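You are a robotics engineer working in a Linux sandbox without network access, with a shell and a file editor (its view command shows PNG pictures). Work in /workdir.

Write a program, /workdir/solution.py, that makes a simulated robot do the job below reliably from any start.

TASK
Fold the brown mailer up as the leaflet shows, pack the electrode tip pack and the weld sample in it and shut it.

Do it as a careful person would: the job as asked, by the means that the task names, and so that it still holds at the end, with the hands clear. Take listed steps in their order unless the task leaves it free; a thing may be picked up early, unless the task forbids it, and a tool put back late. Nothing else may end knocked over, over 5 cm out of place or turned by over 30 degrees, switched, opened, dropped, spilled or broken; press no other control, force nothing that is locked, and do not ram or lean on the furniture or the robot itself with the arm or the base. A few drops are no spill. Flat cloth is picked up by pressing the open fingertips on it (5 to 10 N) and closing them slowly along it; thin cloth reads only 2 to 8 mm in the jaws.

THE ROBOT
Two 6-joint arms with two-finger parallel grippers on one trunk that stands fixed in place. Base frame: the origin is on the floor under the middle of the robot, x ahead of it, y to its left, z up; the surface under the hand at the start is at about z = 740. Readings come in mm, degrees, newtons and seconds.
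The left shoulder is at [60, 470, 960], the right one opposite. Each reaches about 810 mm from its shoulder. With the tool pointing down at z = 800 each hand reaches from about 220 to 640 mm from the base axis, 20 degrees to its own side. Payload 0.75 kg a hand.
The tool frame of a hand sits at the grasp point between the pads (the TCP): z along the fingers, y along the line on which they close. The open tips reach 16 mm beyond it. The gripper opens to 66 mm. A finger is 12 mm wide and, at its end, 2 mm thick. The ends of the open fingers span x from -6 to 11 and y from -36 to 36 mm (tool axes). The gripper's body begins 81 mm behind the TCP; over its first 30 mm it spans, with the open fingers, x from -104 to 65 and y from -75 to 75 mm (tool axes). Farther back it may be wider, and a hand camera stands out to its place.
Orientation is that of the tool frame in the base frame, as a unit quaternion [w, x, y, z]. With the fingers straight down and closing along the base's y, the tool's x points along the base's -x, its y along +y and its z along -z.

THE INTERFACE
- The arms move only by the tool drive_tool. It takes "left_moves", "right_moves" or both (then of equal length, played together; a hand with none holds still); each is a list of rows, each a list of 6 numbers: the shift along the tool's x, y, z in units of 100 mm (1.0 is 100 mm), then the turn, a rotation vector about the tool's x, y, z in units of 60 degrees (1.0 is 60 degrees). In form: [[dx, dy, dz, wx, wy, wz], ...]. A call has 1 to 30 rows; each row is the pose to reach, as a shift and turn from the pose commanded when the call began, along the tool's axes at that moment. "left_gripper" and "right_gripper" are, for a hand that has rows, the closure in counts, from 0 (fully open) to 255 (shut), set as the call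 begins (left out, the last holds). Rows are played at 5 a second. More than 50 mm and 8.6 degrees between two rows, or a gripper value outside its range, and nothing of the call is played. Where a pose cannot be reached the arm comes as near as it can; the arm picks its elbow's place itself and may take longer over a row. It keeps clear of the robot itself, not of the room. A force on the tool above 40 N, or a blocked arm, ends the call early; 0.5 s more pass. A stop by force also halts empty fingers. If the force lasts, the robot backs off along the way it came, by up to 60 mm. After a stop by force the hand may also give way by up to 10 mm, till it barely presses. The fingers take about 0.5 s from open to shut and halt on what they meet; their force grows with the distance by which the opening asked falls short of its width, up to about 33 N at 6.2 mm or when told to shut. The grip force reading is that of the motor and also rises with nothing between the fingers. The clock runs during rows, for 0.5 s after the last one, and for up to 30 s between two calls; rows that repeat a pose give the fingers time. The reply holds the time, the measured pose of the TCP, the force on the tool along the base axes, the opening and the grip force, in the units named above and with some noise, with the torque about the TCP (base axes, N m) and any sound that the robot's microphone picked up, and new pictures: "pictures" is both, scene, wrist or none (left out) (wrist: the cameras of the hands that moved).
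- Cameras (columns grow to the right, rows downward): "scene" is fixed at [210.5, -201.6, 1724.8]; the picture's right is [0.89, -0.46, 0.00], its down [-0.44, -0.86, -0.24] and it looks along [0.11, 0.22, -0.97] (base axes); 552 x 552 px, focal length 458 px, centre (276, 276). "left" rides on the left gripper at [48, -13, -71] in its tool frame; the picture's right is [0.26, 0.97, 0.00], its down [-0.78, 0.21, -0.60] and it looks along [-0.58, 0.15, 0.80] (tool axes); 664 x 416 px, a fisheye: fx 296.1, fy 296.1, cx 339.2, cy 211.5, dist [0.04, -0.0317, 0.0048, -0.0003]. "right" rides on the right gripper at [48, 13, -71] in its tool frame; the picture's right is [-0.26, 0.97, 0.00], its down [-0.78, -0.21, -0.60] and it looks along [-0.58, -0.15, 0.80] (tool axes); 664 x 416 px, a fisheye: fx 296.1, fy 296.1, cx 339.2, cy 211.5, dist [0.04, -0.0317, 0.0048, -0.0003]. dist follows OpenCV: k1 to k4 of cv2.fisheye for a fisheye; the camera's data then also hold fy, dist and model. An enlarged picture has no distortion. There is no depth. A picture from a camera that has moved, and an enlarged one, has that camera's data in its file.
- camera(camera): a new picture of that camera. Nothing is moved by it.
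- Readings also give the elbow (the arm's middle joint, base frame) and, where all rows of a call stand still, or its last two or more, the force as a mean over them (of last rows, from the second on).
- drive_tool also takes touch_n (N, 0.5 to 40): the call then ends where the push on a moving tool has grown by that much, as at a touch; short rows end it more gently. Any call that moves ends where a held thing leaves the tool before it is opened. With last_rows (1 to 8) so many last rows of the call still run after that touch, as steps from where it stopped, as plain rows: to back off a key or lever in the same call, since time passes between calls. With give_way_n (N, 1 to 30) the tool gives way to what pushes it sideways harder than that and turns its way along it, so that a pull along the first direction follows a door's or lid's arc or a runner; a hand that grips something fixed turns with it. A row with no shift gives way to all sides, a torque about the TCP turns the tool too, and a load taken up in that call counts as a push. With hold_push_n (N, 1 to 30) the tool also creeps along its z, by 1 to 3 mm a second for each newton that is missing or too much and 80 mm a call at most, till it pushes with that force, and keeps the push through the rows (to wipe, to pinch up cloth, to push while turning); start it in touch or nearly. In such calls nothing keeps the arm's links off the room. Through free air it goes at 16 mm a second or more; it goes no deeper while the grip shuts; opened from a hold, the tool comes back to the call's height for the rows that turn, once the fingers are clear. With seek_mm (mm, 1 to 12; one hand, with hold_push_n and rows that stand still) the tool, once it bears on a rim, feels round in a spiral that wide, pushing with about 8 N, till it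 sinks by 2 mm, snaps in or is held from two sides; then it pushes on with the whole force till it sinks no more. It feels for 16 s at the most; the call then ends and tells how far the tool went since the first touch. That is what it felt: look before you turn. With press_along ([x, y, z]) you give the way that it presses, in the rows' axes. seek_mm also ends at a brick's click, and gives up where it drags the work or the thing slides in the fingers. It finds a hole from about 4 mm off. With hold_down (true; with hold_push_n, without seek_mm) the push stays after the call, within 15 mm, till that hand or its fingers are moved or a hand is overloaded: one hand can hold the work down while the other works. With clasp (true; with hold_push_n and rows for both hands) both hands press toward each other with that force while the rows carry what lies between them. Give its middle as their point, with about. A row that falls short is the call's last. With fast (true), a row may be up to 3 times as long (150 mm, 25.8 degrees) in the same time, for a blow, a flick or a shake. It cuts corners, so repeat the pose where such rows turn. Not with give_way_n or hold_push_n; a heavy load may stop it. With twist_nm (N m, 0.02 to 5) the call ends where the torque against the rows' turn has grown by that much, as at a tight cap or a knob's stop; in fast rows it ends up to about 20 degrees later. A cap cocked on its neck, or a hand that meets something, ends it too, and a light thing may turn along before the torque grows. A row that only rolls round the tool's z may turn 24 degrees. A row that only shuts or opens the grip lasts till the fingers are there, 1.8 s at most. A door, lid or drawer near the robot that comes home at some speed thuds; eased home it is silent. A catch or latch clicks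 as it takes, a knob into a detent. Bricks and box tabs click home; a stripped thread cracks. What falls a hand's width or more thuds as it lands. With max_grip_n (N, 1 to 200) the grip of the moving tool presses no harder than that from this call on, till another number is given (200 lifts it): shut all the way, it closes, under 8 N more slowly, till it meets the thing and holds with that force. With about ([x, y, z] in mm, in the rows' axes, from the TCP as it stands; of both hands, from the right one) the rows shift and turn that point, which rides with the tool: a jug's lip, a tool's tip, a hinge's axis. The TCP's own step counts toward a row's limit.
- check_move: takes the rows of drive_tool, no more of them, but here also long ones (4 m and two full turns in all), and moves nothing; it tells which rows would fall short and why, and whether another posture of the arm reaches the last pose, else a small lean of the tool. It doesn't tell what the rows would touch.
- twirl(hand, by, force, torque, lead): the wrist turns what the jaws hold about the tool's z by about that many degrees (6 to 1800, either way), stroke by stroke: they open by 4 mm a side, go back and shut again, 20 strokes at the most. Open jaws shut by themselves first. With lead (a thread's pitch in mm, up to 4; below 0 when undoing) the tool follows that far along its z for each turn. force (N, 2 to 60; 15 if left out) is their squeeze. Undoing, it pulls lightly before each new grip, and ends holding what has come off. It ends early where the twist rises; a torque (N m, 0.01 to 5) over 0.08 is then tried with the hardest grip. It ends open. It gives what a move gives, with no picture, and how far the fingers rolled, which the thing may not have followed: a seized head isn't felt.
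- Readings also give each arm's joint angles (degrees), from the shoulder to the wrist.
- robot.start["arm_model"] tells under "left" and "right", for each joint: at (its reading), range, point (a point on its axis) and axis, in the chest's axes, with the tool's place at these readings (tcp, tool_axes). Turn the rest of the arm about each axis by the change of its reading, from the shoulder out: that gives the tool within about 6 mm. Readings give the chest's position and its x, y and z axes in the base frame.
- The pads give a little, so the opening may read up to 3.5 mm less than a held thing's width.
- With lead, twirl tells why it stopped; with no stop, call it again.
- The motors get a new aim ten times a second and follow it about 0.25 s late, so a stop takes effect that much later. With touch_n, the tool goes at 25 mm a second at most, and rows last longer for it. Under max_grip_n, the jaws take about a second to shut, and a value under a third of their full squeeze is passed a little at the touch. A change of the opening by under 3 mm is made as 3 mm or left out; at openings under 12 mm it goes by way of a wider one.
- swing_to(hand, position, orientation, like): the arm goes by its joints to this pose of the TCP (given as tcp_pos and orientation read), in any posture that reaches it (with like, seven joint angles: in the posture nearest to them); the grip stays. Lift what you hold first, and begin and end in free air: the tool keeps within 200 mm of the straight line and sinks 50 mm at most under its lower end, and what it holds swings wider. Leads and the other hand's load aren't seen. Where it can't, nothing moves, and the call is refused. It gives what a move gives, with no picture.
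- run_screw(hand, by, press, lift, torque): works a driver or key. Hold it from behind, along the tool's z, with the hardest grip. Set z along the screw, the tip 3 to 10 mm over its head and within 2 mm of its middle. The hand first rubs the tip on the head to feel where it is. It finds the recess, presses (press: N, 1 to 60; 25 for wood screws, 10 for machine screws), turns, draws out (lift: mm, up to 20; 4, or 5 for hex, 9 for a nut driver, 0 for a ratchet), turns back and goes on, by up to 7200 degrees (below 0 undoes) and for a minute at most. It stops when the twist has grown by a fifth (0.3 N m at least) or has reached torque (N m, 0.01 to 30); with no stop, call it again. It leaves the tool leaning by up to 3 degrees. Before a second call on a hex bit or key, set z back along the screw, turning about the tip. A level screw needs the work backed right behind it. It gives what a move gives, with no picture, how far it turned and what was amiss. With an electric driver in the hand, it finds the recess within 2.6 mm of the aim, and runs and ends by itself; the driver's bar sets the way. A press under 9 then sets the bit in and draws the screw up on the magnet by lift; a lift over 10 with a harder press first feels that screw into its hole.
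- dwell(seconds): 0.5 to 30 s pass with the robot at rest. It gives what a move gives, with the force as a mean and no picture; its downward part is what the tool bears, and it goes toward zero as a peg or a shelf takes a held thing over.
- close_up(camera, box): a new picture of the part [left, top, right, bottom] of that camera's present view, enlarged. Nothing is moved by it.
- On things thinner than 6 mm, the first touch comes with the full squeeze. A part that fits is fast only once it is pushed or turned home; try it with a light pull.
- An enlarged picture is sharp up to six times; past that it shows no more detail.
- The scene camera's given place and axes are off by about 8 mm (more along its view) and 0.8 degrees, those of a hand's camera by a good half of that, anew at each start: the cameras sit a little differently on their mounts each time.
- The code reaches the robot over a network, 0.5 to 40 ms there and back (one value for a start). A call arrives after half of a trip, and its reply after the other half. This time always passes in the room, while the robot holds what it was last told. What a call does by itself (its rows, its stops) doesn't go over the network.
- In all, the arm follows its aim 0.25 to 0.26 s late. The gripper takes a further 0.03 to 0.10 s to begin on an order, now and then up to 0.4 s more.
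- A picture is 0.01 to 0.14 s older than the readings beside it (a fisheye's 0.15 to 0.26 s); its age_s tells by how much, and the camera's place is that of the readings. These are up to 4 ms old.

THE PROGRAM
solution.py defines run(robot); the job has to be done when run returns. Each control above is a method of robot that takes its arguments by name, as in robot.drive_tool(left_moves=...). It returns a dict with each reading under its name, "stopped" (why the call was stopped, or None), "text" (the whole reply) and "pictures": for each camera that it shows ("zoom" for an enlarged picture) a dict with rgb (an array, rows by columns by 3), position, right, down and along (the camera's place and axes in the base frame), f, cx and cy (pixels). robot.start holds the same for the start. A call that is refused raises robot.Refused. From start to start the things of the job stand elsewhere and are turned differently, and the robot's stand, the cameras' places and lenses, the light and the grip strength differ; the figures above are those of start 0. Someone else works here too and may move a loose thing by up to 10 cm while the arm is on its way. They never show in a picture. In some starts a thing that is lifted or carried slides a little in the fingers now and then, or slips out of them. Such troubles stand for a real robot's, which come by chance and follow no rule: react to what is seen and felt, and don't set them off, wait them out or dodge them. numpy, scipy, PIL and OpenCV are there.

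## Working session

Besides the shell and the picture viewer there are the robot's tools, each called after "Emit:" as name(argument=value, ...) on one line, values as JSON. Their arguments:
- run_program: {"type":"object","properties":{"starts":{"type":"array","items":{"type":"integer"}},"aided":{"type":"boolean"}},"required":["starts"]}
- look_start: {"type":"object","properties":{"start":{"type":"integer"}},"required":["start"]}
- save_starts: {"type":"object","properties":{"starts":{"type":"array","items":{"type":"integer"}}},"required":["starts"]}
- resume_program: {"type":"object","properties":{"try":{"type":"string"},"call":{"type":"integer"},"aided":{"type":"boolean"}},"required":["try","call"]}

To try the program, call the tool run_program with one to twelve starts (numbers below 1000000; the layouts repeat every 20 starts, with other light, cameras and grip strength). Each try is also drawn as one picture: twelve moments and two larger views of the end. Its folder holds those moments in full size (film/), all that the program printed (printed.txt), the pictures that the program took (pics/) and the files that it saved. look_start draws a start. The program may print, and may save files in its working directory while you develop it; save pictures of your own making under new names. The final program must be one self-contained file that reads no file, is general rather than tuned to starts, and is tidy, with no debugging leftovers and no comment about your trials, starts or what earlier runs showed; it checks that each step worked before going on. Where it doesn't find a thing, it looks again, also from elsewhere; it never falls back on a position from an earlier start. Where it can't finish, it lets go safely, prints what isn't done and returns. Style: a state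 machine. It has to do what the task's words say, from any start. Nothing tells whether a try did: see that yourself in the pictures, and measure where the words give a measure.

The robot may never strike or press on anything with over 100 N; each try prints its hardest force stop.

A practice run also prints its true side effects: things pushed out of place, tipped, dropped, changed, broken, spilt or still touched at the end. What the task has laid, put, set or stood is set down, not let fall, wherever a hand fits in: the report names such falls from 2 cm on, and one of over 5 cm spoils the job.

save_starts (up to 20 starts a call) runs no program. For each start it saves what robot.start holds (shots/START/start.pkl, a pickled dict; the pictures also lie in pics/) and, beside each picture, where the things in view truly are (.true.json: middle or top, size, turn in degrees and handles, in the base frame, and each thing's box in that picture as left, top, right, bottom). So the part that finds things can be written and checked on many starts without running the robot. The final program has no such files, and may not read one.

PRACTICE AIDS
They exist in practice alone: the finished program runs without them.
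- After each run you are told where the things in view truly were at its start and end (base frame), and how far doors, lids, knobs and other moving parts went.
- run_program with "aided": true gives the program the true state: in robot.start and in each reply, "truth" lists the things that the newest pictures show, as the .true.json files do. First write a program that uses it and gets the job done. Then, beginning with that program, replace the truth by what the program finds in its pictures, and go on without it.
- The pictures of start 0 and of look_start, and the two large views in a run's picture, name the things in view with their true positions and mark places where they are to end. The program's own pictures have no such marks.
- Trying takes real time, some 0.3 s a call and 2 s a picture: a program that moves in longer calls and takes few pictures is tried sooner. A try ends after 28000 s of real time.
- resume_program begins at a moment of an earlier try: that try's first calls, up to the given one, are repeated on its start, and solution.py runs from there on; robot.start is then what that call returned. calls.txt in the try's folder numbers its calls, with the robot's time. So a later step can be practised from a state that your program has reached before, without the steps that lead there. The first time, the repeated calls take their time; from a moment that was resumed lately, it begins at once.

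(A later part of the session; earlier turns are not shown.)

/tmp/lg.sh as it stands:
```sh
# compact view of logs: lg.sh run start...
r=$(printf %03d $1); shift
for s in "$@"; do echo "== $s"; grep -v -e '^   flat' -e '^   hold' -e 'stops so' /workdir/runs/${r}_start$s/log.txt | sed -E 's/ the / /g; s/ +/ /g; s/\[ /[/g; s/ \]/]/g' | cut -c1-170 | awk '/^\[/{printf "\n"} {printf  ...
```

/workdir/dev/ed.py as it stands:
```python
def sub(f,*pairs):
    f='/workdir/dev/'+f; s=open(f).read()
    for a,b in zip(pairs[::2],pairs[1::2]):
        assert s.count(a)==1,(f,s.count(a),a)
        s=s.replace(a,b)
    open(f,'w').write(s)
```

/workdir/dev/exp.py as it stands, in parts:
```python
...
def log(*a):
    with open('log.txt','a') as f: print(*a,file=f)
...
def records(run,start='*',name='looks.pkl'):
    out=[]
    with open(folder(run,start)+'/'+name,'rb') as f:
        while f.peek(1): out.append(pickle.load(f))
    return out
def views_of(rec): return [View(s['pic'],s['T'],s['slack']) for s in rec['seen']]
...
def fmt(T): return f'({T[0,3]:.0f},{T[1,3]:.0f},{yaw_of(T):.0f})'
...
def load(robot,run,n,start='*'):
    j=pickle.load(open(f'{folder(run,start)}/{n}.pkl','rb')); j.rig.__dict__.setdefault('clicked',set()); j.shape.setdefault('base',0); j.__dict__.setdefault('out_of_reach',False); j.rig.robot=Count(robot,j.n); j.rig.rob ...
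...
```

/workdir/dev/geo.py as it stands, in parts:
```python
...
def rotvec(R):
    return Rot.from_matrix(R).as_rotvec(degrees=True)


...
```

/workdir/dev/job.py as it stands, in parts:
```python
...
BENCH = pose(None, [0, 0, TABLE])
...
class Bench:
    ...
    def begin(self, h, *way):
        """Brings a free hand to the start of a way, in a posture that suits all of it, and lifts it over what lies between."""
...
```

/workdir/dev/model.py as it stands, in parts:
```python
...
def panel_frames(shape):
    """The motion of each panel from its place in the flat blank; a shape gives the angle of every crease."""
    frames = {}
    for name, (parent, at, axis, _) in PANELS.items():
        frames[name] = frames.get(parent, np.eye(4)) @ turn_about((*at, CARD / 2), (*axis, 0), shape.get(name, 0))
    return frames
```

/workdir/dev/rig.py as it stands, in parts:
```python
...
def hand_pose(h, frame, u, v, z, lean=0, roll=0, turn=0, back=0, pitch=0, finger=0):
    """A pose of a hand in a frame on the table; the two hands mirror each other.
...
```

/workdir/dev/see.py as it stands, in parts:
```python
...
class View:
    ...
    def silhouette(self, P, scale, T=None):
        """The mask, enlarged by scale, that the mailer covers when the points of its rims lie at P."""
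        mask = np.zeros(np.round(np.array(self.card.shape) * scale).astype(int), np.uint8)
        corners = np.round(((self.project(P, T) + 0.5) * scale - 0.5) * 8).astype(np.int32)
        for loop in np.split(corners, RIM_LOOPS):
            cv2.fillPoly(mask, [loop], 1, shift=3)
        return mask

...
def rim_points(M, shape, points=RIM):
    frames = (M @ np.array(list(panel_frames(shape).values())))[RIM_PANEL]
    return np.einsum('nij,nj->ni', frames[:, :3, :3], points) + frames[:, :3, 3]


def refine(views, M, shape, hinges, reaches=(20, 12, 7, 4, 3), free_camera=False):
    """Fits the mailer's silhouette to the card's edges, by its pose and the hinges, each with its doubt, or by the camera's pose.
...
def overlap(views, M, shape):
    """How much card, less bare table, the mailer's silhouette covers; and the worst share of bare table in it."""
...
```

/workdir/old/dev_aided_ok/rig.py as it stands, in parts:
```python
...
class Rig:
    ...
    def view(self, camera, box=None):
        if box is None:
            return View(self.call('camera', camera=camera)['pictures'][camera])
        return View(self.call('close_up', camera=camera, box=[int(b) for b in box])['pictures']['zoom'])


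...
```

```bash
cd /workdir; bash /tmp/lg.sh 66 25 22 | cut -c1-420; for s in 19 27 16; do bash /tmp/lg.sh 66 $s | head -9 | cut -c1-420; done
```

```text
== 25

[0 0s] calibrate camerasgauge (294,46,33) [-0.1 -3.6] [-1.4 -0.1 0.3 1.9 1.8 1.2] [0.8 0.6 -0.6 -1.1 -1. -1.1]
[65 81s] put weld sample aside survey elec (237,-263,160) err [3.7 0.7] -1 weld (397,328,127) err [-2. 1.] -2 pick weld 1 o23.3 [0.7 -0.2]
[89 107s] put electrode tip pack aside pick elec 1 o65.9 False TROUBLE 95 fingers came down on electrode tip pack see[106] 3 (294,46,33) err [0.1 -0.2] 0.0
[106 127s] put electrode tip pack aside survey weld (396,387,90) err [-3.2 -0.2] 0 elec (219,-316,160) err [3.5 -0.3] -1 ? 125 right hand out of reach, approached as far as arm can: row 4 (row 4: arm would meet robot's body; short by 22.0 mm and 0.0 degrees) pick elec 1 o65.9 False TROUBLE 125 a move was cut short: right hand out of reach, approached as far as arm can: row 4 (row 4: arm would meet robot's body; short
[135 155s] put electrode tip pack aside survey weld (396,388,90) err [-3.5 1.] 0 elec (219,-316,160) err [3.5 -0.3] -1 ? 154 right hand out of reach, approached as far as arm can: row 4 (row 4: arm would meet robot's body; short by 21.0 mm and 0.0 degrees) pick elec 1 o65.9 False TROUBLE 154 a move was cut short: right hand out of reach, approached as far as arm can: row 4 (row 4: arm would meet robot's body; short b
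[164 184s] put electrode tip pack aside survey weld (397,388,90) err [-2.2 1.] 0 elec (219,-316,160) err [3.5 -0.3] -1 ? 183 right hand out of reach, approached as far as arm can: row 4 (row 4: arm would meet robot's body; short by 18.0 mm and 0.0 degrees) pick elec 1 o65.9 False TROUBLE 183 a move was cut short: right hand out of reach, approached as far as arm can: row 4 (row 4: arm would meet robot's body; short b
[193 213s] put electrode tip pack aside survey weld (397,388,93) err [-2.2 1.] 3 elec (219,-316,160) err [3.5 -0.3] -1 ? 212 right hand out of reach, approached as far as arm can: row 4 (row 4: arm would meet robot's body; short by 22.0 mm and 0.0 degrees) pick elec 1 o65.9 False TROUBLE 212 a move was cut short: right hand out of reach, approached as far as arm can: row 4 (row 4: arm would meet robot's body; short b
== 22

[0 0s] calibrate camerasgauge (368,129,38) [5.6 0.5] [0. 0.3 -0.2 -1.7 -0.4 0.8] [0.7 0.7 -0.8 -1.7 -1.2 0.1]
[65 79s] put weld sample aside survey elec (409,-273,45) err [2.4 -0.6] 1 weld (444,332,47) err [-0.1 0.5] 1 pick weld 1 o23.4 [-1.3 0.5]
[89 106s] put electrode tip pack aside pick elec 1 o49.5 [3.6 0.7] see[106] 3 (368,129,38) err [0.1 -0.1] 0.0
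[106 125s] turn blank sideways see[124] 3 (371,-51,3) err [0.8 -0.6] 0.0
[124 150s] raise front wall see[131] 2 (371,-53,3) err [0.2 0.1] -0.0 see[172] 3 (370,-48,4) err [0.2 -1.] 0.5 base=7 front=84/84 back=7/7
[172 244s] raise back wall see[179] 2 (370,-48,4) err [0.1 -0.2] 0.0 back=8/7 see[205] 3 (370,-56,6) err [-0.1 0.2] 0.1 base=0 front=83/72 back=90/89 bearL=1/-13
[205 358s] turn front to robot see[222] 3 (381,2,-90) err [0.1 0.4] 0.0
[222 384s] fold left ears see[231] 2 (380,-2,-89) err [0.8 0.3] -0.1 see[255] 3 (379,-0,-89) err [0.5 0.3] 0.1 fearL=96/94 bearL=96/94
[255 434s] fold right ears see[264] 2 (380,3,-90) err [0.3 -0.5] 0.1 see[288] 3 (382,4,-89) err [-0.1 -0.3] -0.1 fearR=98/94 bearR=100/94
[288 483s] lock right side wall see[297] 2 (381,1,-90) err [0.5 -0.3] 0.1 ? 318 heard: click see[333] 3 (383,0,-89) err [0. -0.1] -0.1 outerR=91/90 topR=81/80 innerR=97/99
[333 550s] lock left side wall see[342] 2 (380,-1,-89) err [0.2 -1.] -0.3 ? 364 heard: click see[379] 3 (384,3,-89) err [0.3 0.3] -0.0 outerL=90/90 topL=82/80 innerL=97/99
[379 620s] fold left wing see[388] 2 (381,-2,-89) err [-0.1 0.3] 0.3 see[406] 3 (382,1,-90) err [0.3 0.6] 0.2 wingL=93/94
[406 658s] fold right wing see[423] 6 (380,0,-90) err [-0.6 -0.2] -0.3 TROUBLE 423 mailer was not recognised see[434] 3 (380,4,-90) err [-0.1 0.6] 0.3 wingR=0/1
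[434 686s] fold right wing see[451] 6 (380,0,-90) err [1.4 0.8] 0.7 TROUBLE 451 mailer was not recognised see[462] 3 (379,3,-91) err [0. 0.4] -0.0 wingR=0/1
[462 714s] fold right wing see[479] 6 (380,0,-90) err [-0.6 -0.2] 0.7 TROUBLE 479 mailer was not recognised see[490] 3 (380,8,-93) err [0.6 0.7] -0.2 wingR=0/1
[490 742s] fold right wing see[507] 6 (380,0,-90) err [-0.6 2.8] -0.3 TROUBLE 507 mailer was not recognised see[518] 3 (381,5,-93) err [0.4 0.3] 0.0 wingR=0/1
== 19

[0 0s] calibrate camerasgauge (383,159,-113) [3.1 2.7] [0.5 0.1 0.2 -1.5 -1.7 1.5] [-0.8 0.3 -0.4 1.9 0.7 -1.7]
[63 75s] put weld sample aside survey elec (465,-300,166) err [2. -0.4] -1 weld (371,430,122) err [-4.5 4.8] 2 pick weld 1 o0.0 False TROUBLE 84 jaws do not hold weld sample
[87 100s] put weld sample aside survey elec (464,-300,166) err [0.8 -0.4] -1 weld (440,490,114) err [-3.4 6.] 3 pick weld 1 o23.4 [-1.9 -0.7]
[112 126s] put electrode tip pack aside pick elec 1 o49.3 [-2. -0.4] TROUBLE 120 a move was cut short: stopped in row 7 (right hand): held thing left tool; commanded pose is now measured one see[132] 3 (383,159,-113) err [-0. 0.2] -0.0
[132 151s] put electrode tip pack aside survey weld (399,388,88) err [-1.3 4.4] -2 elec (456,-310,156) err [2.8 -1.] -1 pick elec 1 o49.3 [-2.5 0.3] see[163] 3 (383,159,-113) err [-0.1 0.2] -0.0
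[163 186s] turn blank sideways TROUBLE 169 a move was cut short: stopped in row 9 (left hand): force on tool passed its limit at 40 N (the readings are from after stop); commanded pose is now measured see[182] 3 (372,136,-125) err [-1. -0.3] -0.0
[182 211s] turn blank sideways see[199] 3 (360,62,-176) err [-1.3 -0.2] 0.1
== 27

[0 0s] calibrate camerasgauge (374,-56,-72) [6.8 1.] [0.7 0.1 0. -1.1 -2.7 -2.9] [-0.4 0.4 -0.7 -0.1 -0.2 -2.2]
[63 78s] put weld sample aside survey elec (324,-339,50) err [1.9 0.8] -2 weld (423,208,119) err [-0.7 2.3] -2 pick weld 1 o66.1 False TROUBLE 83 fingers came down on weld sample
[86 103s] put weld sample aside survey elec (325,-338,51) err [3.2 2.] -1 weld (367,212,123) err [-0.8 1.6] 0 pick weld 1 o23.5 [-0.8 0.1] TROUBLE 108 a move was cut short: stopped in row 8 (left hand): held thing left tool; commanded pose is now measured one
[111 130s] put weld sample aside survey elec (323,-340,50) err [0.7 -0.5] -2 weld (376,262,111) err [-0.9 3.4] -3 pick weld 1 o23.5 [0.3 -0.6]
[136 156s] put electrode tip pack aside pick elec 1 o49.6 [1.9 0.8] see[153] 3 (374,-56,-72) err [-0.3 0.1] 0.0
[153 174s] turn blank sideways see[170] 3 (375,-49,-18) err [0.3 0.5] -0.0
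[170 197s] turn blank sideways see[187] 3 (352,-59,-5) err [0.3 -0.2] -0.0
== 16

[0 0s] calibrate cameras TROUBLE 18 swing_to was refused: it found no way there; nothing moved
[22 26s] calibrate camerasgauge (329,89,-170) [-1.4 -1.5] [0. 0.3 -0.4 0. 0.7 2.3] [0.4 0.2 0.1 -1.2 -0.1 2.]
[87 105s] put weld sample aside survey elec (299,-231,2) err [2.9 0.5] -0 weld (358,413,171) err [-2.8 0.4] -4 pick weld 1 o23.6 [1.2 -0.8]
[111 133s] put electrode tip pack aside pick elec 1 o49.6 [1.7 -0.7] see[128] 3 (329,89,-170) err [0.2 0.2] 0.0
[128 153s] turn blank sideways see[145] 3 (347,62,180) err [0.8 0.2] -0.0
[145 173s] raise front wall see[152] 2 (347,63,180) err [0.9 0.8] -0.1 see[193] 3 (346,56,179) err [0. 0.8] -0.4 base=7 front=83/83 back=7/7
[193 268s] raise back wall see[200] 2 (346,56,179) err [0. 0.1] 0.0 back=6/7 see[226] 3 (345,63,176) err [0.7 -0.1] -0.0 base=-0 back=88/89
```

```bash
cd /workdir; cat dev/see.py
```

```text
from model import *
import cv2
from scipy.ndimage import map_coordinates
from scipy.optimize import least_squares
from scipy.spatial import cKDTree

# ---------------------------------------------------------------- seeing

# How far a camera may lie from its calibrated pose: degrees about its axes, then millimetres along them.
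HAND_SLACK = np.repeat([0.3, 1.0], 3)
SCENE_SLACK = np.repeat([0.03, 0.3], 3)


def camera_pose(picture):
    axes = np.array([picture['right'], picture['down'], picture['along']]).T
    return pose(Rot.from_matrix(axes).as_matrix(), picture['position'])


class View:
    """A picture, its lens, the camera's pose, and which of its pixels show card or bare table."""

    def __init__(self, picture, T, slack):
        self.rgb, self.T, self.slack = picture['rgb'], T, slack
        self.f = np.array([picture['f'], picture.get('fy', picture['f'])])
        self.c = np.array([picture['cx'], picture['cy']]) - 0.5
        self.k = picture['dist'] if picture.get('model') == 'fisheye' else None
        red, _, blue = cv2.split(cv2.GaussianBlur(self.rgb.astype('f4'), (0, 0), 0.8))
        self.warm = red - blue
        tint = self.warm / (red + blue + 10)
        bluish = tint[(tint < -0.12) & (blue > 60)]
        self.tint = tint - (np.clip(np.median(bluish) + 0.23, -0.07, 0.07) if bluish.size > 500 else 0)
        self.card, self.table = self.tint > 0.13, self.tint < -0.14
        self.evidence = self.card - 1.5 * self.table

    def project(self, P, T=None):
        Q = apply(inv(self.T if T is None else T), P)
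        if self.k is None:
            return Q[..., :2] / np.maximum(Q[..., 2:], 1) * self.f + self.c
        r = np.hypot(Q[..., 0], Q[..., 1]) + 1e-9
        t = np.minimum(np.arctan2(r, Q[..., 2]), 1.6)
        return Q[..., :2] * (t * np.polyval([*self.k[::-1], 1], t * t) / r)[..., None] * self.f + self.c

    def at(self, layer, P):
        return sample(layer, self.project(P))

    def silhouette(self, P, scale, T=None):
        """The mask, enlarged by scale, that the mailer covers when the points of its rims lie at P."""
        mask = np.zeros(np.round(np.array(self.card.shape) * scale).astype(int), np.uint8)
        corners = np.round(((self.project(P, T) + 0.5) * scale - 0.5) * 8).astype(np.int32)
        for loop in np.split(corners, RIM_LOOPS):
            cv2.fillPoly(mask, [loop], 1, shift=3)
        return mask

    def edges(self, P, along, T, reach):
        """For rim points on the silhouette: their indices, and the normal and place of the nearest step from card to table."""
        mask, uv = self.silhouette(P, 3, T), self.project(P, T)
        normal = (self.project(P + along, T) - uv)[:, ::-1] * [1, -1]
        normal /= np.linalg.norm(normal, axis=1, keepdims=True) + 1e-9
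        free = [~np.any([sample(mask, (uv + side * d * normal) * 3 + 1) for d in (0.7, 2, 4, 7)], axis=0) for side in (1, -1)]
        index = np.flatnonzero((free[0] != free[1]) & RIM_STRAIGHT)
        uv, normal = uv[index], normal[index] * np.where(free[0][index], 1, -1)[:, None]
        s = np.arange(-reach - 4, reach + 4.1, 0.5)
        line = uv[:, None] + normal[:, None] * s[:, None]
        warm = sample(self.warm, line, order=1)
        step = warm[:, 6:-10] - warm[:, 10:-6]
        strength = step * sample(self.card, line[:, :-16]) * sample(self.table, line[:, 16:]) * np.exp(-(s[8:-8] / reach) ** 2 / 2)
        best = np.clip(strength.argmax(1), 1, step.shape[1] - 2)
        a, b, c = (step[np.arange(len(best)), best + i] for i in (-1, 0, 1))
        shift = s[8:-8][best] + 0.5 * np.clip((a - c) / np.minimum(2 * (a - 2 * b + c), -1e-3), -1, 1)
        found = strength.max(1) > 6
        return index[found], normal[found], (uv + normal * shift[:, None])[found]


def sample(layer, uv, order=0):
    layer = layer.view(np.uint8) if layer.dtype == bool else layer
    return map_coordinates(layer, [uv[..., 1], uv[..., 0]], order=order)


def rims():
    """Points round both faces of every panel: place, direction, panel, whether it is no corner, and where the loops end."""
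    rows, ends = [], []
    for i, (*_, outline) in enumerate(PANELS.values()):
        outline = np.array(outline, float)
        for z in (0, CARD):
            for a, b in zip(outline, np.roll(outline, -1, 0)):
                n = max(2, int(np.linalg.norm(b - a) / 4))
                rows += [(*(a + (b - a) * k / n), z, *unit(b - a), 0, i, k > 0) for k in range(n)]
            ends.append(len(rows))
    rows = np.array(rows)
    return rows[:, :3], rows[:, 3:6], rows[:, 6].astype(int), rows[:, 7] > 0, ends[:-1]


RIM, RIM_ALONG, RIM_PANEL, RIM_STRAIGHT, RIM_LOOPS = rims()


def shrunk(by):
    """The rim points, drawn in toward the middles of their panels."""
    middles = np.array([[*np.mean(outline, axis=0), 0] for *_, outline in PANELS.values()])
    return RIM + by * (middles[RIM_PANEL] - RIM)


def rim_points(M, shape, points=RIM):
    frames = (M @ np.array(list(panel_frames(shape).values())))[RIM_PANEL]
    return np.einsum('nij,nj->ni', frames[:, :3, :3], points) + frames[:, :3, 3]


def refine(views, M, shape, hinges, reaches=(20, 12, 7, 4, 3), free_camera=False):
    """Fits the mailer's silhouette to the card's edges, by its pose and the hinges, each with its doubt, or by the camera's pose.

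    Returns the pose, the shape, the cameras' poses, the number of edge points that agree and the fit's information matrix.
    """
    n = 3 + len(hinges)
    spread = np.concatenate([[40, 40, 15], list(hinges.values()), *(view.slack for view in views)])
    if free_camera:
        spread = np.repeat([1e-3, 6, 30], 3)

    def unpack(x):
        return (M @ flat(*x[:3], 0), shape | {name: shape.get(name, 0) + d for name, d in zip(hinges, x[3:])},
                [view.T @ nudge(d) for view, d in zip(views, x[n:].reshape(-1, 6))])

    def misses(x, found):
        place, folds, cameras = unpack(x)
        P = rim_points(place, folds)
        return np.concatenate([((view.project(P[index], T) - target) * normal).sum(1)
                               for view, T, (index, normal, target) in zip(views, cameras, found)])

    x = np.zeros(len(spread))
    for reach in reaches:
        place, folds, cameras = unpack(x)
        P = rim_points(place, folds)
        along = rim_points(place, folds, RIM + RIM_ALONG) - P
        found = [view.edges(P, along, T, reach) for view, T in zip(views, cameras)]
        r = misses(x, found)
        J = np.column_stack([misses(x + 0.01 * e, found) - r for e in np.eye(len(x))]) / 0.01
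        d = np.zeros(len(x))
        for _ in range(8):
            w = 0.4 / (1 + ((r + J @ d) / max(0.8, reach / 4)) ** 2) / max(1, reach / 4) ** 2
            H = J.T @ (J * w[:, None]) + np.diag(spread ** -2.0)
            d = -np.linalg.solve(H, J.T @ (w * r) + x / spread ** 2)
        x += d
    return *unpack(x), int((np.abs(r + J @ d) < 1.5).sum()), H


def search(paint, points, weights, around, reach, turns, cell):
    """The pose near a guess at which weighted points gather the most of the evidence that paint gives for places in the room."""
    n = int(reach / cell)
    m = n + int(np.hypot(*points[:, :2].T).max() / cell) + 2
    grid = np.moveaxis(np.mgrid[-m:m + 1, -m:m + 1, :1], 0, -1)[:, :, 0] * cell + around[:3, 3]
    maps = {z: paint(grid + [0, 0, z]).astype('f4') for z in set(points[:, 2])}
    best = (-np.inf, around)
    for yaw in yaw_of(around) + np.array(turns):
        cells = np.round(points @ rot([0, 0, 1], yaw).T / cell).astype(int) + m - n
        score = sum(w * maps[z][i:i + 2 * n + 1, j:j + 2 * n + 1] for w, z, (i, j, _) in zip(weights.tolist(), points[:, 2], cells))
        score = cv2.blur(score, (3, 3))
        if score.max() > best[0]:
            i, j = np.unravel_index(score.argmax(), score.shape)
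            best = (score.max(), flat(*grid[m - n + i, m - n + j, :2], yaw))
    return best


def search_mailer(views, around, shape, reach, turns):
    points = rim_points(np.eye(4), shape, shrunk(0.15))[::7]
    points[:, 2] = np.round(points[:, 2] / 14) * 14
    paint = lambda P: sum(view.at(view.evidence, P) for view in views)
    return search(paint, points, np.full(len(points), 1 / len(points)), around, reach, turns, 5)[1]


def overlap(views, M, shape):
    """How much card, less bare table, the mailer's silhouette covers; and the worst share of bare table in it."""
    P, gain, bare = rim_points(M, shape), 0.0, 0.0
    for view in views:
        mask = view.silhouette(P, 1).view(bool)
        card, table = view.card[mask].sum(), view.table[mask].sum()
        gain += card - 1.5 * table - 0.1 * mask.sum()
        bare = max(bare, table / (card + table + 2000))
    return gain, bare


def card_points(M, shape):
    return np.vstack([rim_points(M, shape, shrunk(by))[::2] for by in (0, 0.25, 0.5, 0.75)])


def fit_mailer(views, M, shapes, doubtful, reach=120):
    """The pose and shape that explain the views best, from guessed shapes whose doubtful hinges may stand anyhow; or None."""
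    fits = []
    for guess in shapes:
        found = search_mailer(views, M, guess, reach, range(-reach // 4, reach // 4 + 1, 5))
        for place in [M] if near(found, M, 12, 6) else [M, found]:
            loose = {name: 3 for name, F in panel_frames(guess).items() if F[2, 2] < 0.999} | dict.fromkeys(doubtful, 8)
            place, shape = refine(views, place, guess, loose, reaches=(20, 12, 7))[:2]
            for name in doubtful:
                low, high = HINGE_RANGES.get(name.rstrip('LR'), (-30, 125))
                merit = lambda angle: overlap(views, place, shape | {name: angle})[0] - 1.5 * abs(angle - guess.get(name, 0))
                shape[name] = max([shape[name], *range(low, high + 1, 5)], key=merit)
            place, shape, _, agree, _ = refine(views, place, shape, loose, reaches=(10, 6, 4, 3))
            gain, bare = overlap(views, place, shape)
            if agree > 60 and bare < 0.06:
                fits.append((gain - 1.5 * sum(abs(shape[name] - guess[name]) for name in doubtful), place, shape))
    return max(fits, key=lambda fit: fit[0])[1:] if fits else None


def search_item(views, around, reach, taken, size=(95, 49)):
    """The fit and the pose of the oblong near a guess that no view shows as bare table, away from places that are taken."""
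    x, y = np.mgrid[-57.5:58:5, -35:36:5].reshape(2, -1)
    beyond = np.maximum(np.abs(x) - size[0] / 2, np.abs(y) - size[1] / 2)
    inside, outside = beyond < -2, beyond > 3
    points = np.c_[x, y, np.full(len(x), 4)][inside | outside]
    weights = (inside / inside.sum() - outside / outside.sum())[inside | outside]
    tree = cKDTree(taken[:, :2])

    def paint(P):
        free = np.any([view.at(view.table, P) for view in views], axis=0)
        return ~free & (tree.query(P[..., :2], distance_upper_bound=9)[0] > 9)

    rough = search(paint, points, weights, around, reach, range(0, 180, 8), 4)[1]
    return search(paint, points, weights, rough, 10, range(-8, 9), 1.25)


def orange_share(views, item):
    P = apply(item, np.mgrid[-40:41:4, -20:21:2, 16:17].reshape(3, -1).T)
    return max(np.mean(view.at(view.tint, P) > 0.33) for view in views)


class Calibration:
    """Finds the arms' joint offsets and the cameras' true places from their pictures of the flat blank."""

    SPREAD = np.r_[60, 60, 20, [0.8] * 3, 8, 8, 14, ([1, 1, 1, 2.5, 2.5, 2.5] + [0.45] * 3 + [4.5, 4.5, 8]) * 2]

    def __init__(self, rig, M):
        self.rig, self.guess, self.M = rig, M, M
        self.scene, self.mounts = rig.scene, {h: arm.mount for h, arm in rig.arm.items()}
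        self.offsets = {h: arm.offset for h, arm in rig.arm.items()}
        self.x, self.sightings = np.zeros(len(self.SPREAD)), []

    def unpack(self, x):
        arms = {h: (self.offsets[h] + d[:6], self.mounts[h] @ nudge(d[6:])) for h, d in zip(self.mounts, x[9:].reshape(2, 12))}
        return self.guess @ flat(*x[:3], 0), self.scene @ nudge(x[3:9]), arms

    def misses(self, x):
        M, scene, arms = self.unpack(x)
        out = [x / self.SPREAD]
        for h, q, seen, weight in self.sightings:
            D = inv(M @ seen) @ (self.rig.arm[h].kin.fk(q + arms[h][0]) @ arms[h][1] if h else scene)
            out.append(weight @ np.r_[rotvec(D[:3, :3]), D[:3, 3]])
        return np.concatenate(out)

    def add(self, view, h=None):
        """Takes in a picture by a hand's camera or by the scene camera; tells whether it showed the blank well."""
        M = search_mailer([view], self.M, {}, 50, range(-9, 10, 3))
        _, _, (T,), agree, H = refine([view], M, {}, {}, reaches=(25, 15, 10, 6, 4, 3, 3), free_camera=True)
        view.T = T
        if agree < 60 or overlap([view], M, {})[1] > 0.04:
            return False
        weight = np.linalg.cholesky(np.linalg.inv(np.linalg.inv(H[3:, 3:]) + np.diag(view.slack ** 2))).T
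        self.sightings.append((h, h and self.rig.arm[h].q.copy(), inv(M) @ T, weight))
        self.x = least_squares(self.misses, self.x, x_scale=self.SPREAD, loss='soft_l1', f_scale=2, ftol=1e-5).x
        self.M, self.rig.scene, arms = self.unpack(self.x)
        for side, arm in self.rig.arm.items():
            arm.offset, arm.mount = arms[side]
        return True
```

```bash
cd /workdir; cat > /tmp/v1.py <<'E'
import sys; sys.path.insert(0,'/workdir/dev')
from exp import *
run,start,n=int(sys.argv[1]),sys.argv[2],int(sys.argv[3])
r=[r for r in records(run,start) if r['kind']=='locate' and r['seen'][-1]['n']==n][0]
V=views_of(r); nh=int(sys.argv[4]) if len(sys.argv)>4 else 2
print({k:round(v) for k,v in r['s0'].items()})
ims=[]
for i in range(0,len(V),nh):
    views=V[i:i+nh]; guess=r['s0']|r['guesses'][0]; M=r['M0']
    loose = {name: 3 for name, F in panel_frames(guess).items() if F[2, 2] < 0.999} | dict.fromkeys(r['doubtful'], 8)
    place, shape = refine(views, M, guess, loose, reaches=(20, 12, 7))[:2]
    place, shape, _, agree, _ = refine(views, place, shape, loose, reaches=(10, 6, 4, 3))
    print(fmt(place),agree,[overlap([v],place,shape)[1].round(3) for v in views])
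    for v in views:
        im=(255*(v.rgb[...,::-1]/255.)**.75).astype(np.uint8).copy(); mask=v.silhouette(rim_points(place,shape),1)
        im[(mask>0)&v.table]=(255,0,255)
        cs,_=cv2.findContours(mask,cv2.RETR_LIST,cv2.CHAIN_APPROX_NONE); cv2.drawContours(im,cs,-1,(0,255,0),1)
        ims.append(cv2.resize(im,(int(im.shape[1]*416/im.shape[0]),416),interpolation=cv2.INTER_AREA))
rows=[np.hstack(ims[i:i+nh]) for i in range(0,len(ims),nh)]; W=max(r.shape[1] for r in rows)
cv2.imwrite('/workdir/view/a.png',np.vstack([np.pad(r,((0,0),(0,W-r.shape[1]),(0,0))) for r in rows]))
E
python3 /tmp/v1.py 66 22 423
```

```text
{'base': 0, 'front': 90, 'back': 91, 'lid': 1, 'tuck': 0, 'fearR': 98, 'bearR': 100, 'wingR': 0, 'outerR': 90, 'topR': 80, 'innerR': 97, 'fearL': 96, 'bearL': 97, 'wingL': 93, 'outerL': 90, 'topL': 82, 'innerL': 97}
(381,0,-90) 301 [np.float64(0.013), np.float64(0.103)]
(381,0,-90) 295 [np.float64(0.05), np.float64(0.117)]
(380,0,-90) 366 [np.float64(0.018), np.float64(0.107)]
```

View /workdir/view/a.png

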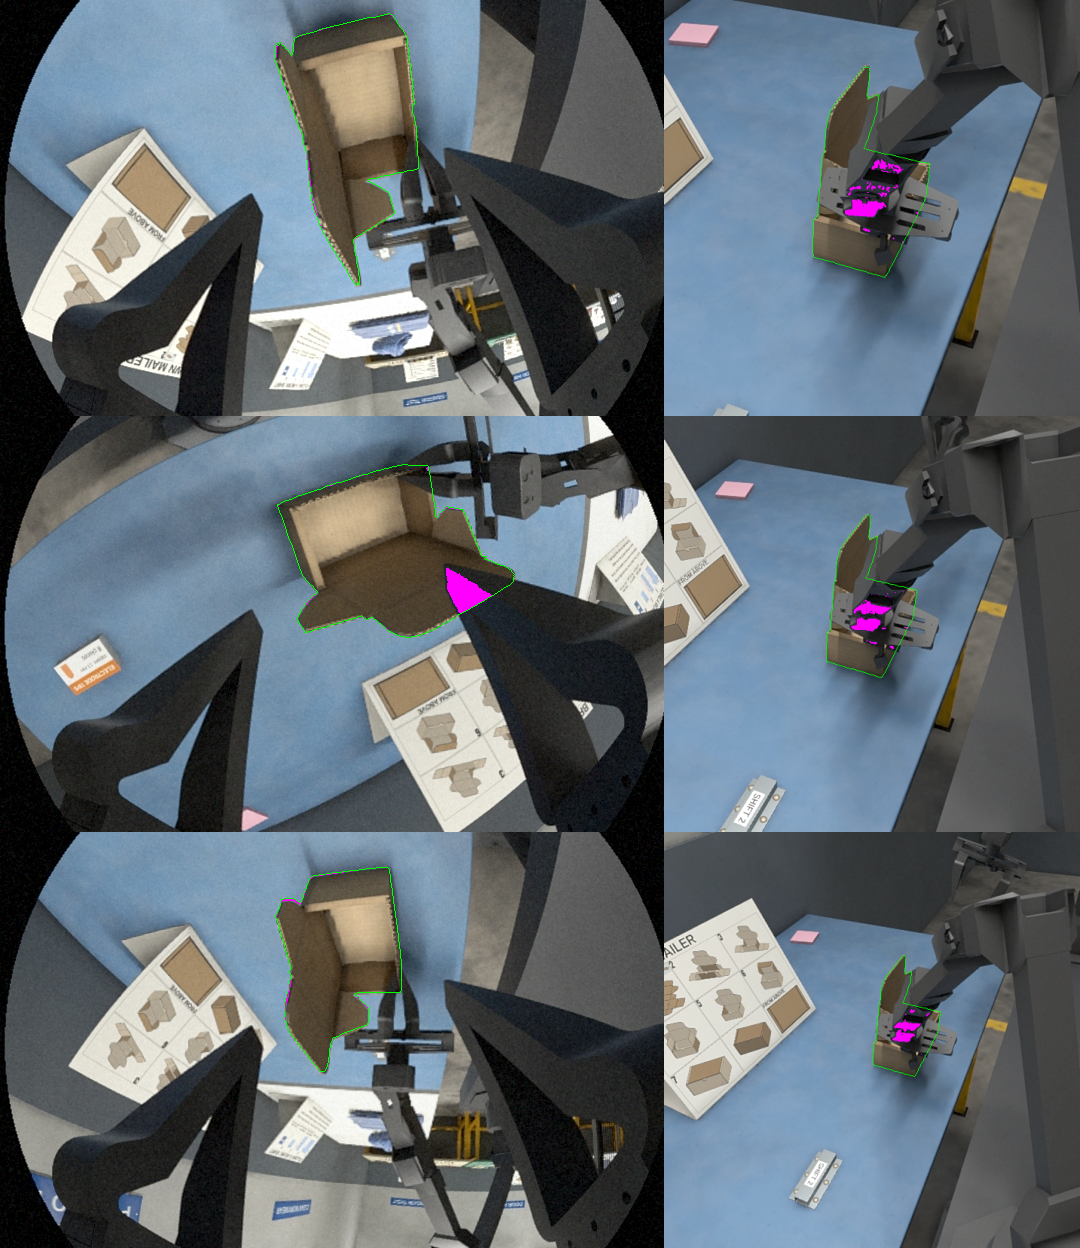

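```bash
cd /workdir; cat > /tmp/v2.py <<'E'
import sys; sys.path.insert(0,'/workdir/dev')
from exp import *
rows=[]
for run,starts in ((66,'15 16 18 19 22 25 27 28'),(62,'6 9 11 14')):
  for s in starts.split():
    B={c:[] for c in (.0,.3,.4,.5)}; med=[]; worst=None
    for r in records(run,s):
        if r['kind']!='locate': continue
        for v,x in zip(views_of(r),r['seen']):
            blue=cv2.GaussianBlur(v.rgb[...,2].astype('f4'),(0,0),.8); m=np.median(blue[v.table&(blue>40)]) if v.table.any() else 0; med.append(m)
            mask=v.silhouette(rim_points(r['M'],r['shape']),1).view(bool); card=v.card[mask].sum()
            for c in B:
                t=(v.table&(blue>c*m))[mask].sum(); B[c].append(t/(card+t+2000))
            if B[0][-1]==max(B[0]): worst=(x['n'],x['h'],np.percentile(blue[mask&v.table],[10,50,90]).round() if (mask&v.table).any() else 0,m.round())
    print(run,s,'median blue',np.percentile(med,[0,50,100]).round(),*(f'{c}:{max(b):.3f}' for c,b in B.items()),worst,flush=True)
E
python3 /tmp/v2.py
```

```text
66 15 median blue [109. 136. 154.] 0.0:0.016 0.3:0.015 0.4:0.015 0.5:0.015 (448, 'right', array([ 87., 120., 144.]), np.float32(142.0))
66 16 median blue [145. 175. 201.] 0.0:0.018 0.3:0.016 0.4:0.014 0.5:0.011 (437, 'right', array([ 57., 138., 197.]), np.float32(186.0))
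66 18 median blue [123. 145. 193.] 0.0:0.015 0.3:0.015 0.4:0.014 0.5:0.014 (406, 'left', array([ 96., 134., 153.]), np.float32(155.0))
66 19 median blue [110. 159. 192.] 0.0:0.016 0.3:0.016 0.4:0.015 0.5:0.010 (490, 'right', array([ 67.,  94., 149.]), np.float32(163.0))
66 22 median blue [139. 149. 191.] 0.0:0.139 0.3:0.065 0.4:0.065 0.5:0.065 (419, None, array([ 20.,  39., 144.]), np.float32(154.0))
66 25 median blue [129. 168. 196.] 0.0:0.001 0.3:0.001 0.4:0.001 0.5:0.001 (134, 'left', array([136., 163., 169.]), np.float32(161.0))
66 27 median blue [109. 149. 179.] 0.0:0.021 0.3:0.021 0.4:0.021 0.5:0.021 (449, 'left', array([113., 143., 156.]), np.float32(162.0))
66 28 median blue [110. 136. 173.] 0.0:0.021 0.3:0.021 0.4:0.020 0.5:0.020 (344, 'right', array([ 99., 157., 176.]), np.float32(161.0))
62 6 median blue [101. 150. 190.] 0.0:0.018 0.3:0.018 0.4:0.016 0.5:0.011 (384, 'left', array([ 63.,  98., 151.]), np.float32(162.0))
62 9 median blue [105. 134. 155.] 0.0:0.001 0.3:0.001 0.4:0.001 0.5:0.001 (254, 'right', array([ 32.,  35., 135.]), np.float32(137.0))
62 11 median blue [140. 165. 190.] 0.0:0.013 0.3:0.013 0.4:0.013 0.5:0.013 (304, 'right', array([ 95., 159., 178.]), np.float32(173.0))
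62 14 median blue [126. 166. 185.] 0.0:0.010 0.3:0.010 0.4:0.010 0.5:0.008 (429, 'left', array([ 77., 122., 144.]), np.float32(166.0))
```

```bash
cd /workdir; python3 - <<'E'
import sys; sys.path.insert(0,'dev')
from ed import sub
sub('see.py', """        bluish = tint[(tint < -0.12) & (blue > 60)]
        self.tint = tint - (np.clip(np.median(bluish) + 0.23, -0.07, 0.07) if bluish.size > 500 else 0)
        self.card, self.table = self.tint > 0.13, self.tint < -0.14
""", """        bluish = (tint < -0.12) & (blue > 60)
        cast, level = (np.median(tint[bluish]) + 0.23, np.median(blue[bluish])) if bluish.sum() > 500 else (0, 150)
        self.tint = tint - np.clip(cast, -0.07, 0.07)
        self.card, self.table = self.tint > 0.13, (self.tint < -0.14) & (blue > 0.3 * level)
""", "if agree > 60 and bare < 0.06:", "if agree > 60 and bare < reach / 2000:",
'''whose doubtful hinges may stand anyhow; or None."""''', '''whose doubtful hinges may stand anyhow; or None.

    The wider the search, the more bare table may show within the silhouette.
    """''')
E
python3 /tmp/v1.py 66 22 423; grep -n . runs/066_start25/calls.txt | sed -n 118,127p; cat dev/plate.py dev/probe.py
cat > solution.py <<'E'
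import sys; sys.path.insert(0,'/workdir/dev')
from exp import *
def run(robot):
    j=load(robot,66,106,25); h='right'; a=j.arm[h]; first=[0]
    def ok(*Ts):
        rows=[np.r_[D[:3,3]/100,rotvec(D[:3,:3])/60].tolist() for D in (inv(a.cmd)@T for T in Ts)]
        r=robot.check_move(right_moves=rows)
        if first[0]<2 and ('body' in r['text'])==first[0]: log(r.keys(),r['text']); first[0]+=1
        return 'b' if 'body' in r['text'] else 'r' if 'short' in r['text'] else '.'
    for roll in (0,-45,-90,-135,45,90):
        T=lambda x,y,z,**k: hand_pose(h,BENCH,x,y,z,roll=roll,**k)
        try: j.begin(h,T(300,300,130))
        except Trouble as t: log(t); continue
        for k in ({},dict(pitch=-15),dict(pitch=-28)):
            log(roll,k,*(''.join(ok(T(x,y,130,**k),T(x,y,9,**k)) for x in (170,190,210,230,250,270)) for y in (200,315,430)))
E
```

```text
{'base': 0, 'front': 90, 'back': 91, 'lid': 1, 'tuck': 0, 'fearR': 98, 'bearR': 100, 'wingR': 0, 'outerR': 90, 'topR': 80, 'innerR': 97, 'fearL': 96, 'bearL': 97, 'wingL': 93, 'outerL': 90, 'topL': 82, 'innerL': 97}
(381,0,-90) 280 [np.float64(0.012), np.float64(0.005)]
(381,0,-90) 283 [np.float64(0.008), np.float64(0.005)]
(380,0,-90) 350 [np.float64(0.019), np.float64(0.006)]
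118:118 138.3 s dwell
119:119 138.3 s camera
120:120 138.3 s camera
121:121 141.9 s swing_to
122:122 143.0 s dwell
123:123 143.0 s camera
124:124 143.0 s close_up
125:125 144.4 s drive_tool
126:126 145.6 s drive_tool
127:127 146.7 s drive_tool
from exp import *
E={0:175,1:243,2:181,3:190,4:171,5:195,6:178,7:210,8:195,9:178,10:212,11:190,13:170,14:186,15:190,16:186,17:158,18:186,19:182}
A=[];b=[]
for n,x in E.items():
    s=pickle.load(open(f'../shots/{n}/start.pkl','rb')); c=np.array(s['pictures']['scene']['position'])
    sl=(c[0]-x)/(c[2]-740); A.append([1,-sl]); b.append(x); print(n,c,round(sl,2),x)
print(np.linalg.lstsq(np.array(A),np.array(b),rcond=None)[:2])
from rig import *
import pickle
np.set_printoptions(precision=0,suppress=True,linewidth=200)
s=pickle.load(open('../shots/1/start.pkl','rb')); a=Arm(s,'left'); F=pose(None,[380,0,740])
for roll in (0,90,180,-90):
  for back in (0,12):
    print('roll',roll,'back',back)
    for lean in (0,15,30,45,60):
        T=hand_pose('left',F,-10,80,40,lean,roll,back=back); S=[]
        for w in a.WRISTS:
            q,e=a.solve(T,np.r_[50,30,90,w])
            if e<.5 and not any(abs(q-o).max()<5 for o in S): S.append(q)
        print('  ',lean,*[q[3:] for q in sorted(S,key=lambda q:-q[4])])
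print(hand_pose('left',F,0,0,0,0,0).round(1),hand_pose('right',F,0,0,0,30,90).round(1))
```

Emit:
resume_program(try="066_start25", call=106)

```text
start 25: the program ran to its end; ended at 144 s after 330 calls; force stops 0; side effects: none; picture: runs/067_start25/film.png
truly, at the start (base frame, mm): brown mailer middle [295.0, 46.0, 741.0], turned 32.0 degrees; electrode tip pack middle [230.0, -263.0, 748.0], turned -20.0 degrees; brown mailer inside top [292.0, 49.0, 743.0], turned 32.0 degrees; weld sample middle [404.0, 325.0, 748.0], turned -52.0 degrees; brown mailer front wall middle [334.0, -18.0, 741.0], turned to 0.0 degrees (shut 90.0, open 0.0); brown mailer left front ear middle [248.0, -69.0, 741.0], turned to -0.0 degrees (shut 90.0, open 0.0); brown mailer right front ear middle [418.0, 36.0, 741.0], turned to -0.0 degrees (shut 90.0, open 0.0); brown mailer left outer wall middle [199.0, -13.0, 741.0], turned to -0.0 degrees (shut 90.0, open 0.0); brown mailer right back ear middle [341.0, 161.0, 741.0], turned to 0.0 degrees (shut 90.0, open 0.0); brown mailer right lid wing middle [295.0, 222.0, 741.0], turned to 0.0 degrees (shut 90.0, open 0.0); brown mailer left wall top middle [171.0, -30.0, 741.0], turned to -0.0 degrees (shut 90.0, open 0.0); brown mailer back wall middle [255.0, 110.0, 741.0], turned to -0.0 degrees (shut 90.0, open 0.0); brown mailer right outer wall middle [390.0, 105.0, 741.0], turned to -0.0 degrees (shut 90.0, open 0.0); brown mailer lid middle [216.0, 173.0, 741.0], turned to -0.0 degrees (shut 90.0, open 0.0); brown mailer right wall top middle [418.0, 122.0, 741.0], turned to -0.0 degrees (shut 90.0, open 0.0); brown mailer left inner wall middle [145.0, -47.0, 741.0], turned to -0.0 degrees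 (shut 90.0, open 0.0)
truly, at the end (base frame, mm): brown mailer middle [295.0, 46.0, 741.0], turned 32.0 degrees; electrode tip pack middle [211.0, -315.0, 748.0], turned -20.0 degrees; brown mailer inside top [292.0, 49.0, 743.0], turned 32.0 degrees; weld sample middle [405.0, 385.0, 748.0], turned -91.0 degrees; brown mailer right back ear middle [341.0, 161.0, 741.0], turned to 0.0 degrees (shut 90.0, open 0.0); brown mailer right lid wing middle [295.0, 222.0, 741.0], turned to 0.0 degrees (shut 90.0, open 0.0); brown mailer back wall middle [255.0, 110.0, 741.0], turned to -0.0 degrees (shut 90.0, open 0.0); brown mailer lid middle [216.0, 173.0, 741.0], turned to -0.0 degrees (shut 90.0, open 0.0); brown mailer right outer wall middle [390.0, 105.0, 741.0], turned to -0.0 degrees (shut 90.0, open 0.0); brown mailer right wall top middle [418.0, 122.0, 741.0], turned to -0.0 degrees (shut 90.0, open 0.0); brown mailer left front ear middle [248.0, -69.0, 741.0], turned to -0.0 degrees (shut 90.0, open 0.0); brown mailer tuck flap middle [179.0, 233.0, 741.0], turned to -0.0 degrees (shut 90.0, open 0.0); brown mailer right inner wall middle [445.0, 139.0, 741.0], turned to -0.0 degrees (shut 90.0, open 0.0); brown mailer right front ear middle [418.0, 36.0, 741.0], turned to -0.0 degrees (shut 90.0, open 0.0); brown mailer left lid wing middle [137.0, 124.0, 741.0], turned to 0.0 degrees (shut 90.0, open 0.0); brown mailer left back ear middle [171.0, 56.0, 741.0], turned to 0.0 degrees (shut 90.0, open 0.0)
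truly, parts that move: brown mailer front wall turns from 90 (shut) to 0 (open) degrees: 0 at the start, 0 to 0 on the way, 0 at the end; brown mailer left front ear turns from 90 (shut) to 0 (open) degrees: -0 at the start, -0 to -0 on the way, -0 at the end; brown mailer right front ear turns from 90 (shut) to 0 (open) degrees: -0 at the start, -0 to -0 on the way, -0 at the end; brown mailer left outer wall turns from 90 (shut) to 0 (open) degrees: -0 at the start, -0 to -0 on the way, -0 at the end; brown mailer right back ear turns from 90 (shut) to 0 (open) degrees: 0 at the start, 0 to 0 on the way, 0 at the end; brown mailer right lid wing turns from 90 (shut) to 0 (open) degrees: 0 at the start, 0 to 0 on the way, 0 at the end; brown mailer left wall top turns from 90 (shut) to 0 (open) degrees: -0 at the start, -0 to -0 on the way, -0 at the end; brown mailer back wall turns from 90 (shut) to 0 (open) degrees: -0 at the start, -0 to -0 on the way, -0 at the end
```

```bash
cd /workdir; cat runs/067_start25/log.txt | cut -c1-900
```

```text
dict_keys(['stopped', 'text', 'every row is in reach', 'pictures']) every row is in reach
dict_keys(['stopped', 'text', 'right hand would fall short', 'pictures']) right hand would fall short: row 2 (row 2: the arm would meet the robot's body; short by 88.0 mm and 0.0 degrees; no clear posture reaches the last pose from here)
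0 {} bbbb.. bbbb.. bbbb..
0 {'pitch': -15} bbb... bbb... bbb...
0 {'pitch': -28} bb.... bb.... bb....
-45 {} bbbb.. bbbb.. bbbb..
-45 {'pitch': -15} bbb... bbb... bbb...
-45 {'pitch': -28} bb.... bb.... bb....
-90 {} bb.... bb.... bbb...
-90 {'pitch': -15} b..... b..... bb....
-90 {'pitch': -28} b..... b..... b.....
-135 {} bbbb.. bbbb.. bbbb..
-135 {'pitch': -15} bbb... bbb... bbb...
-135 {'pitch': -28} bb.... bb.... bb....
45 {} bbbb.. bbbb.. bbbb..
45 {'pitch': -15} bbb... bbb... bbb...
45 {'pitch': -28} bb.... bb.... bb....
90 {} bb.... bb.... bbbbbb
90 {'pitch': -15} b..... b..... bbbb..
90 {'pitch': -28} b..... b..... bb....
```

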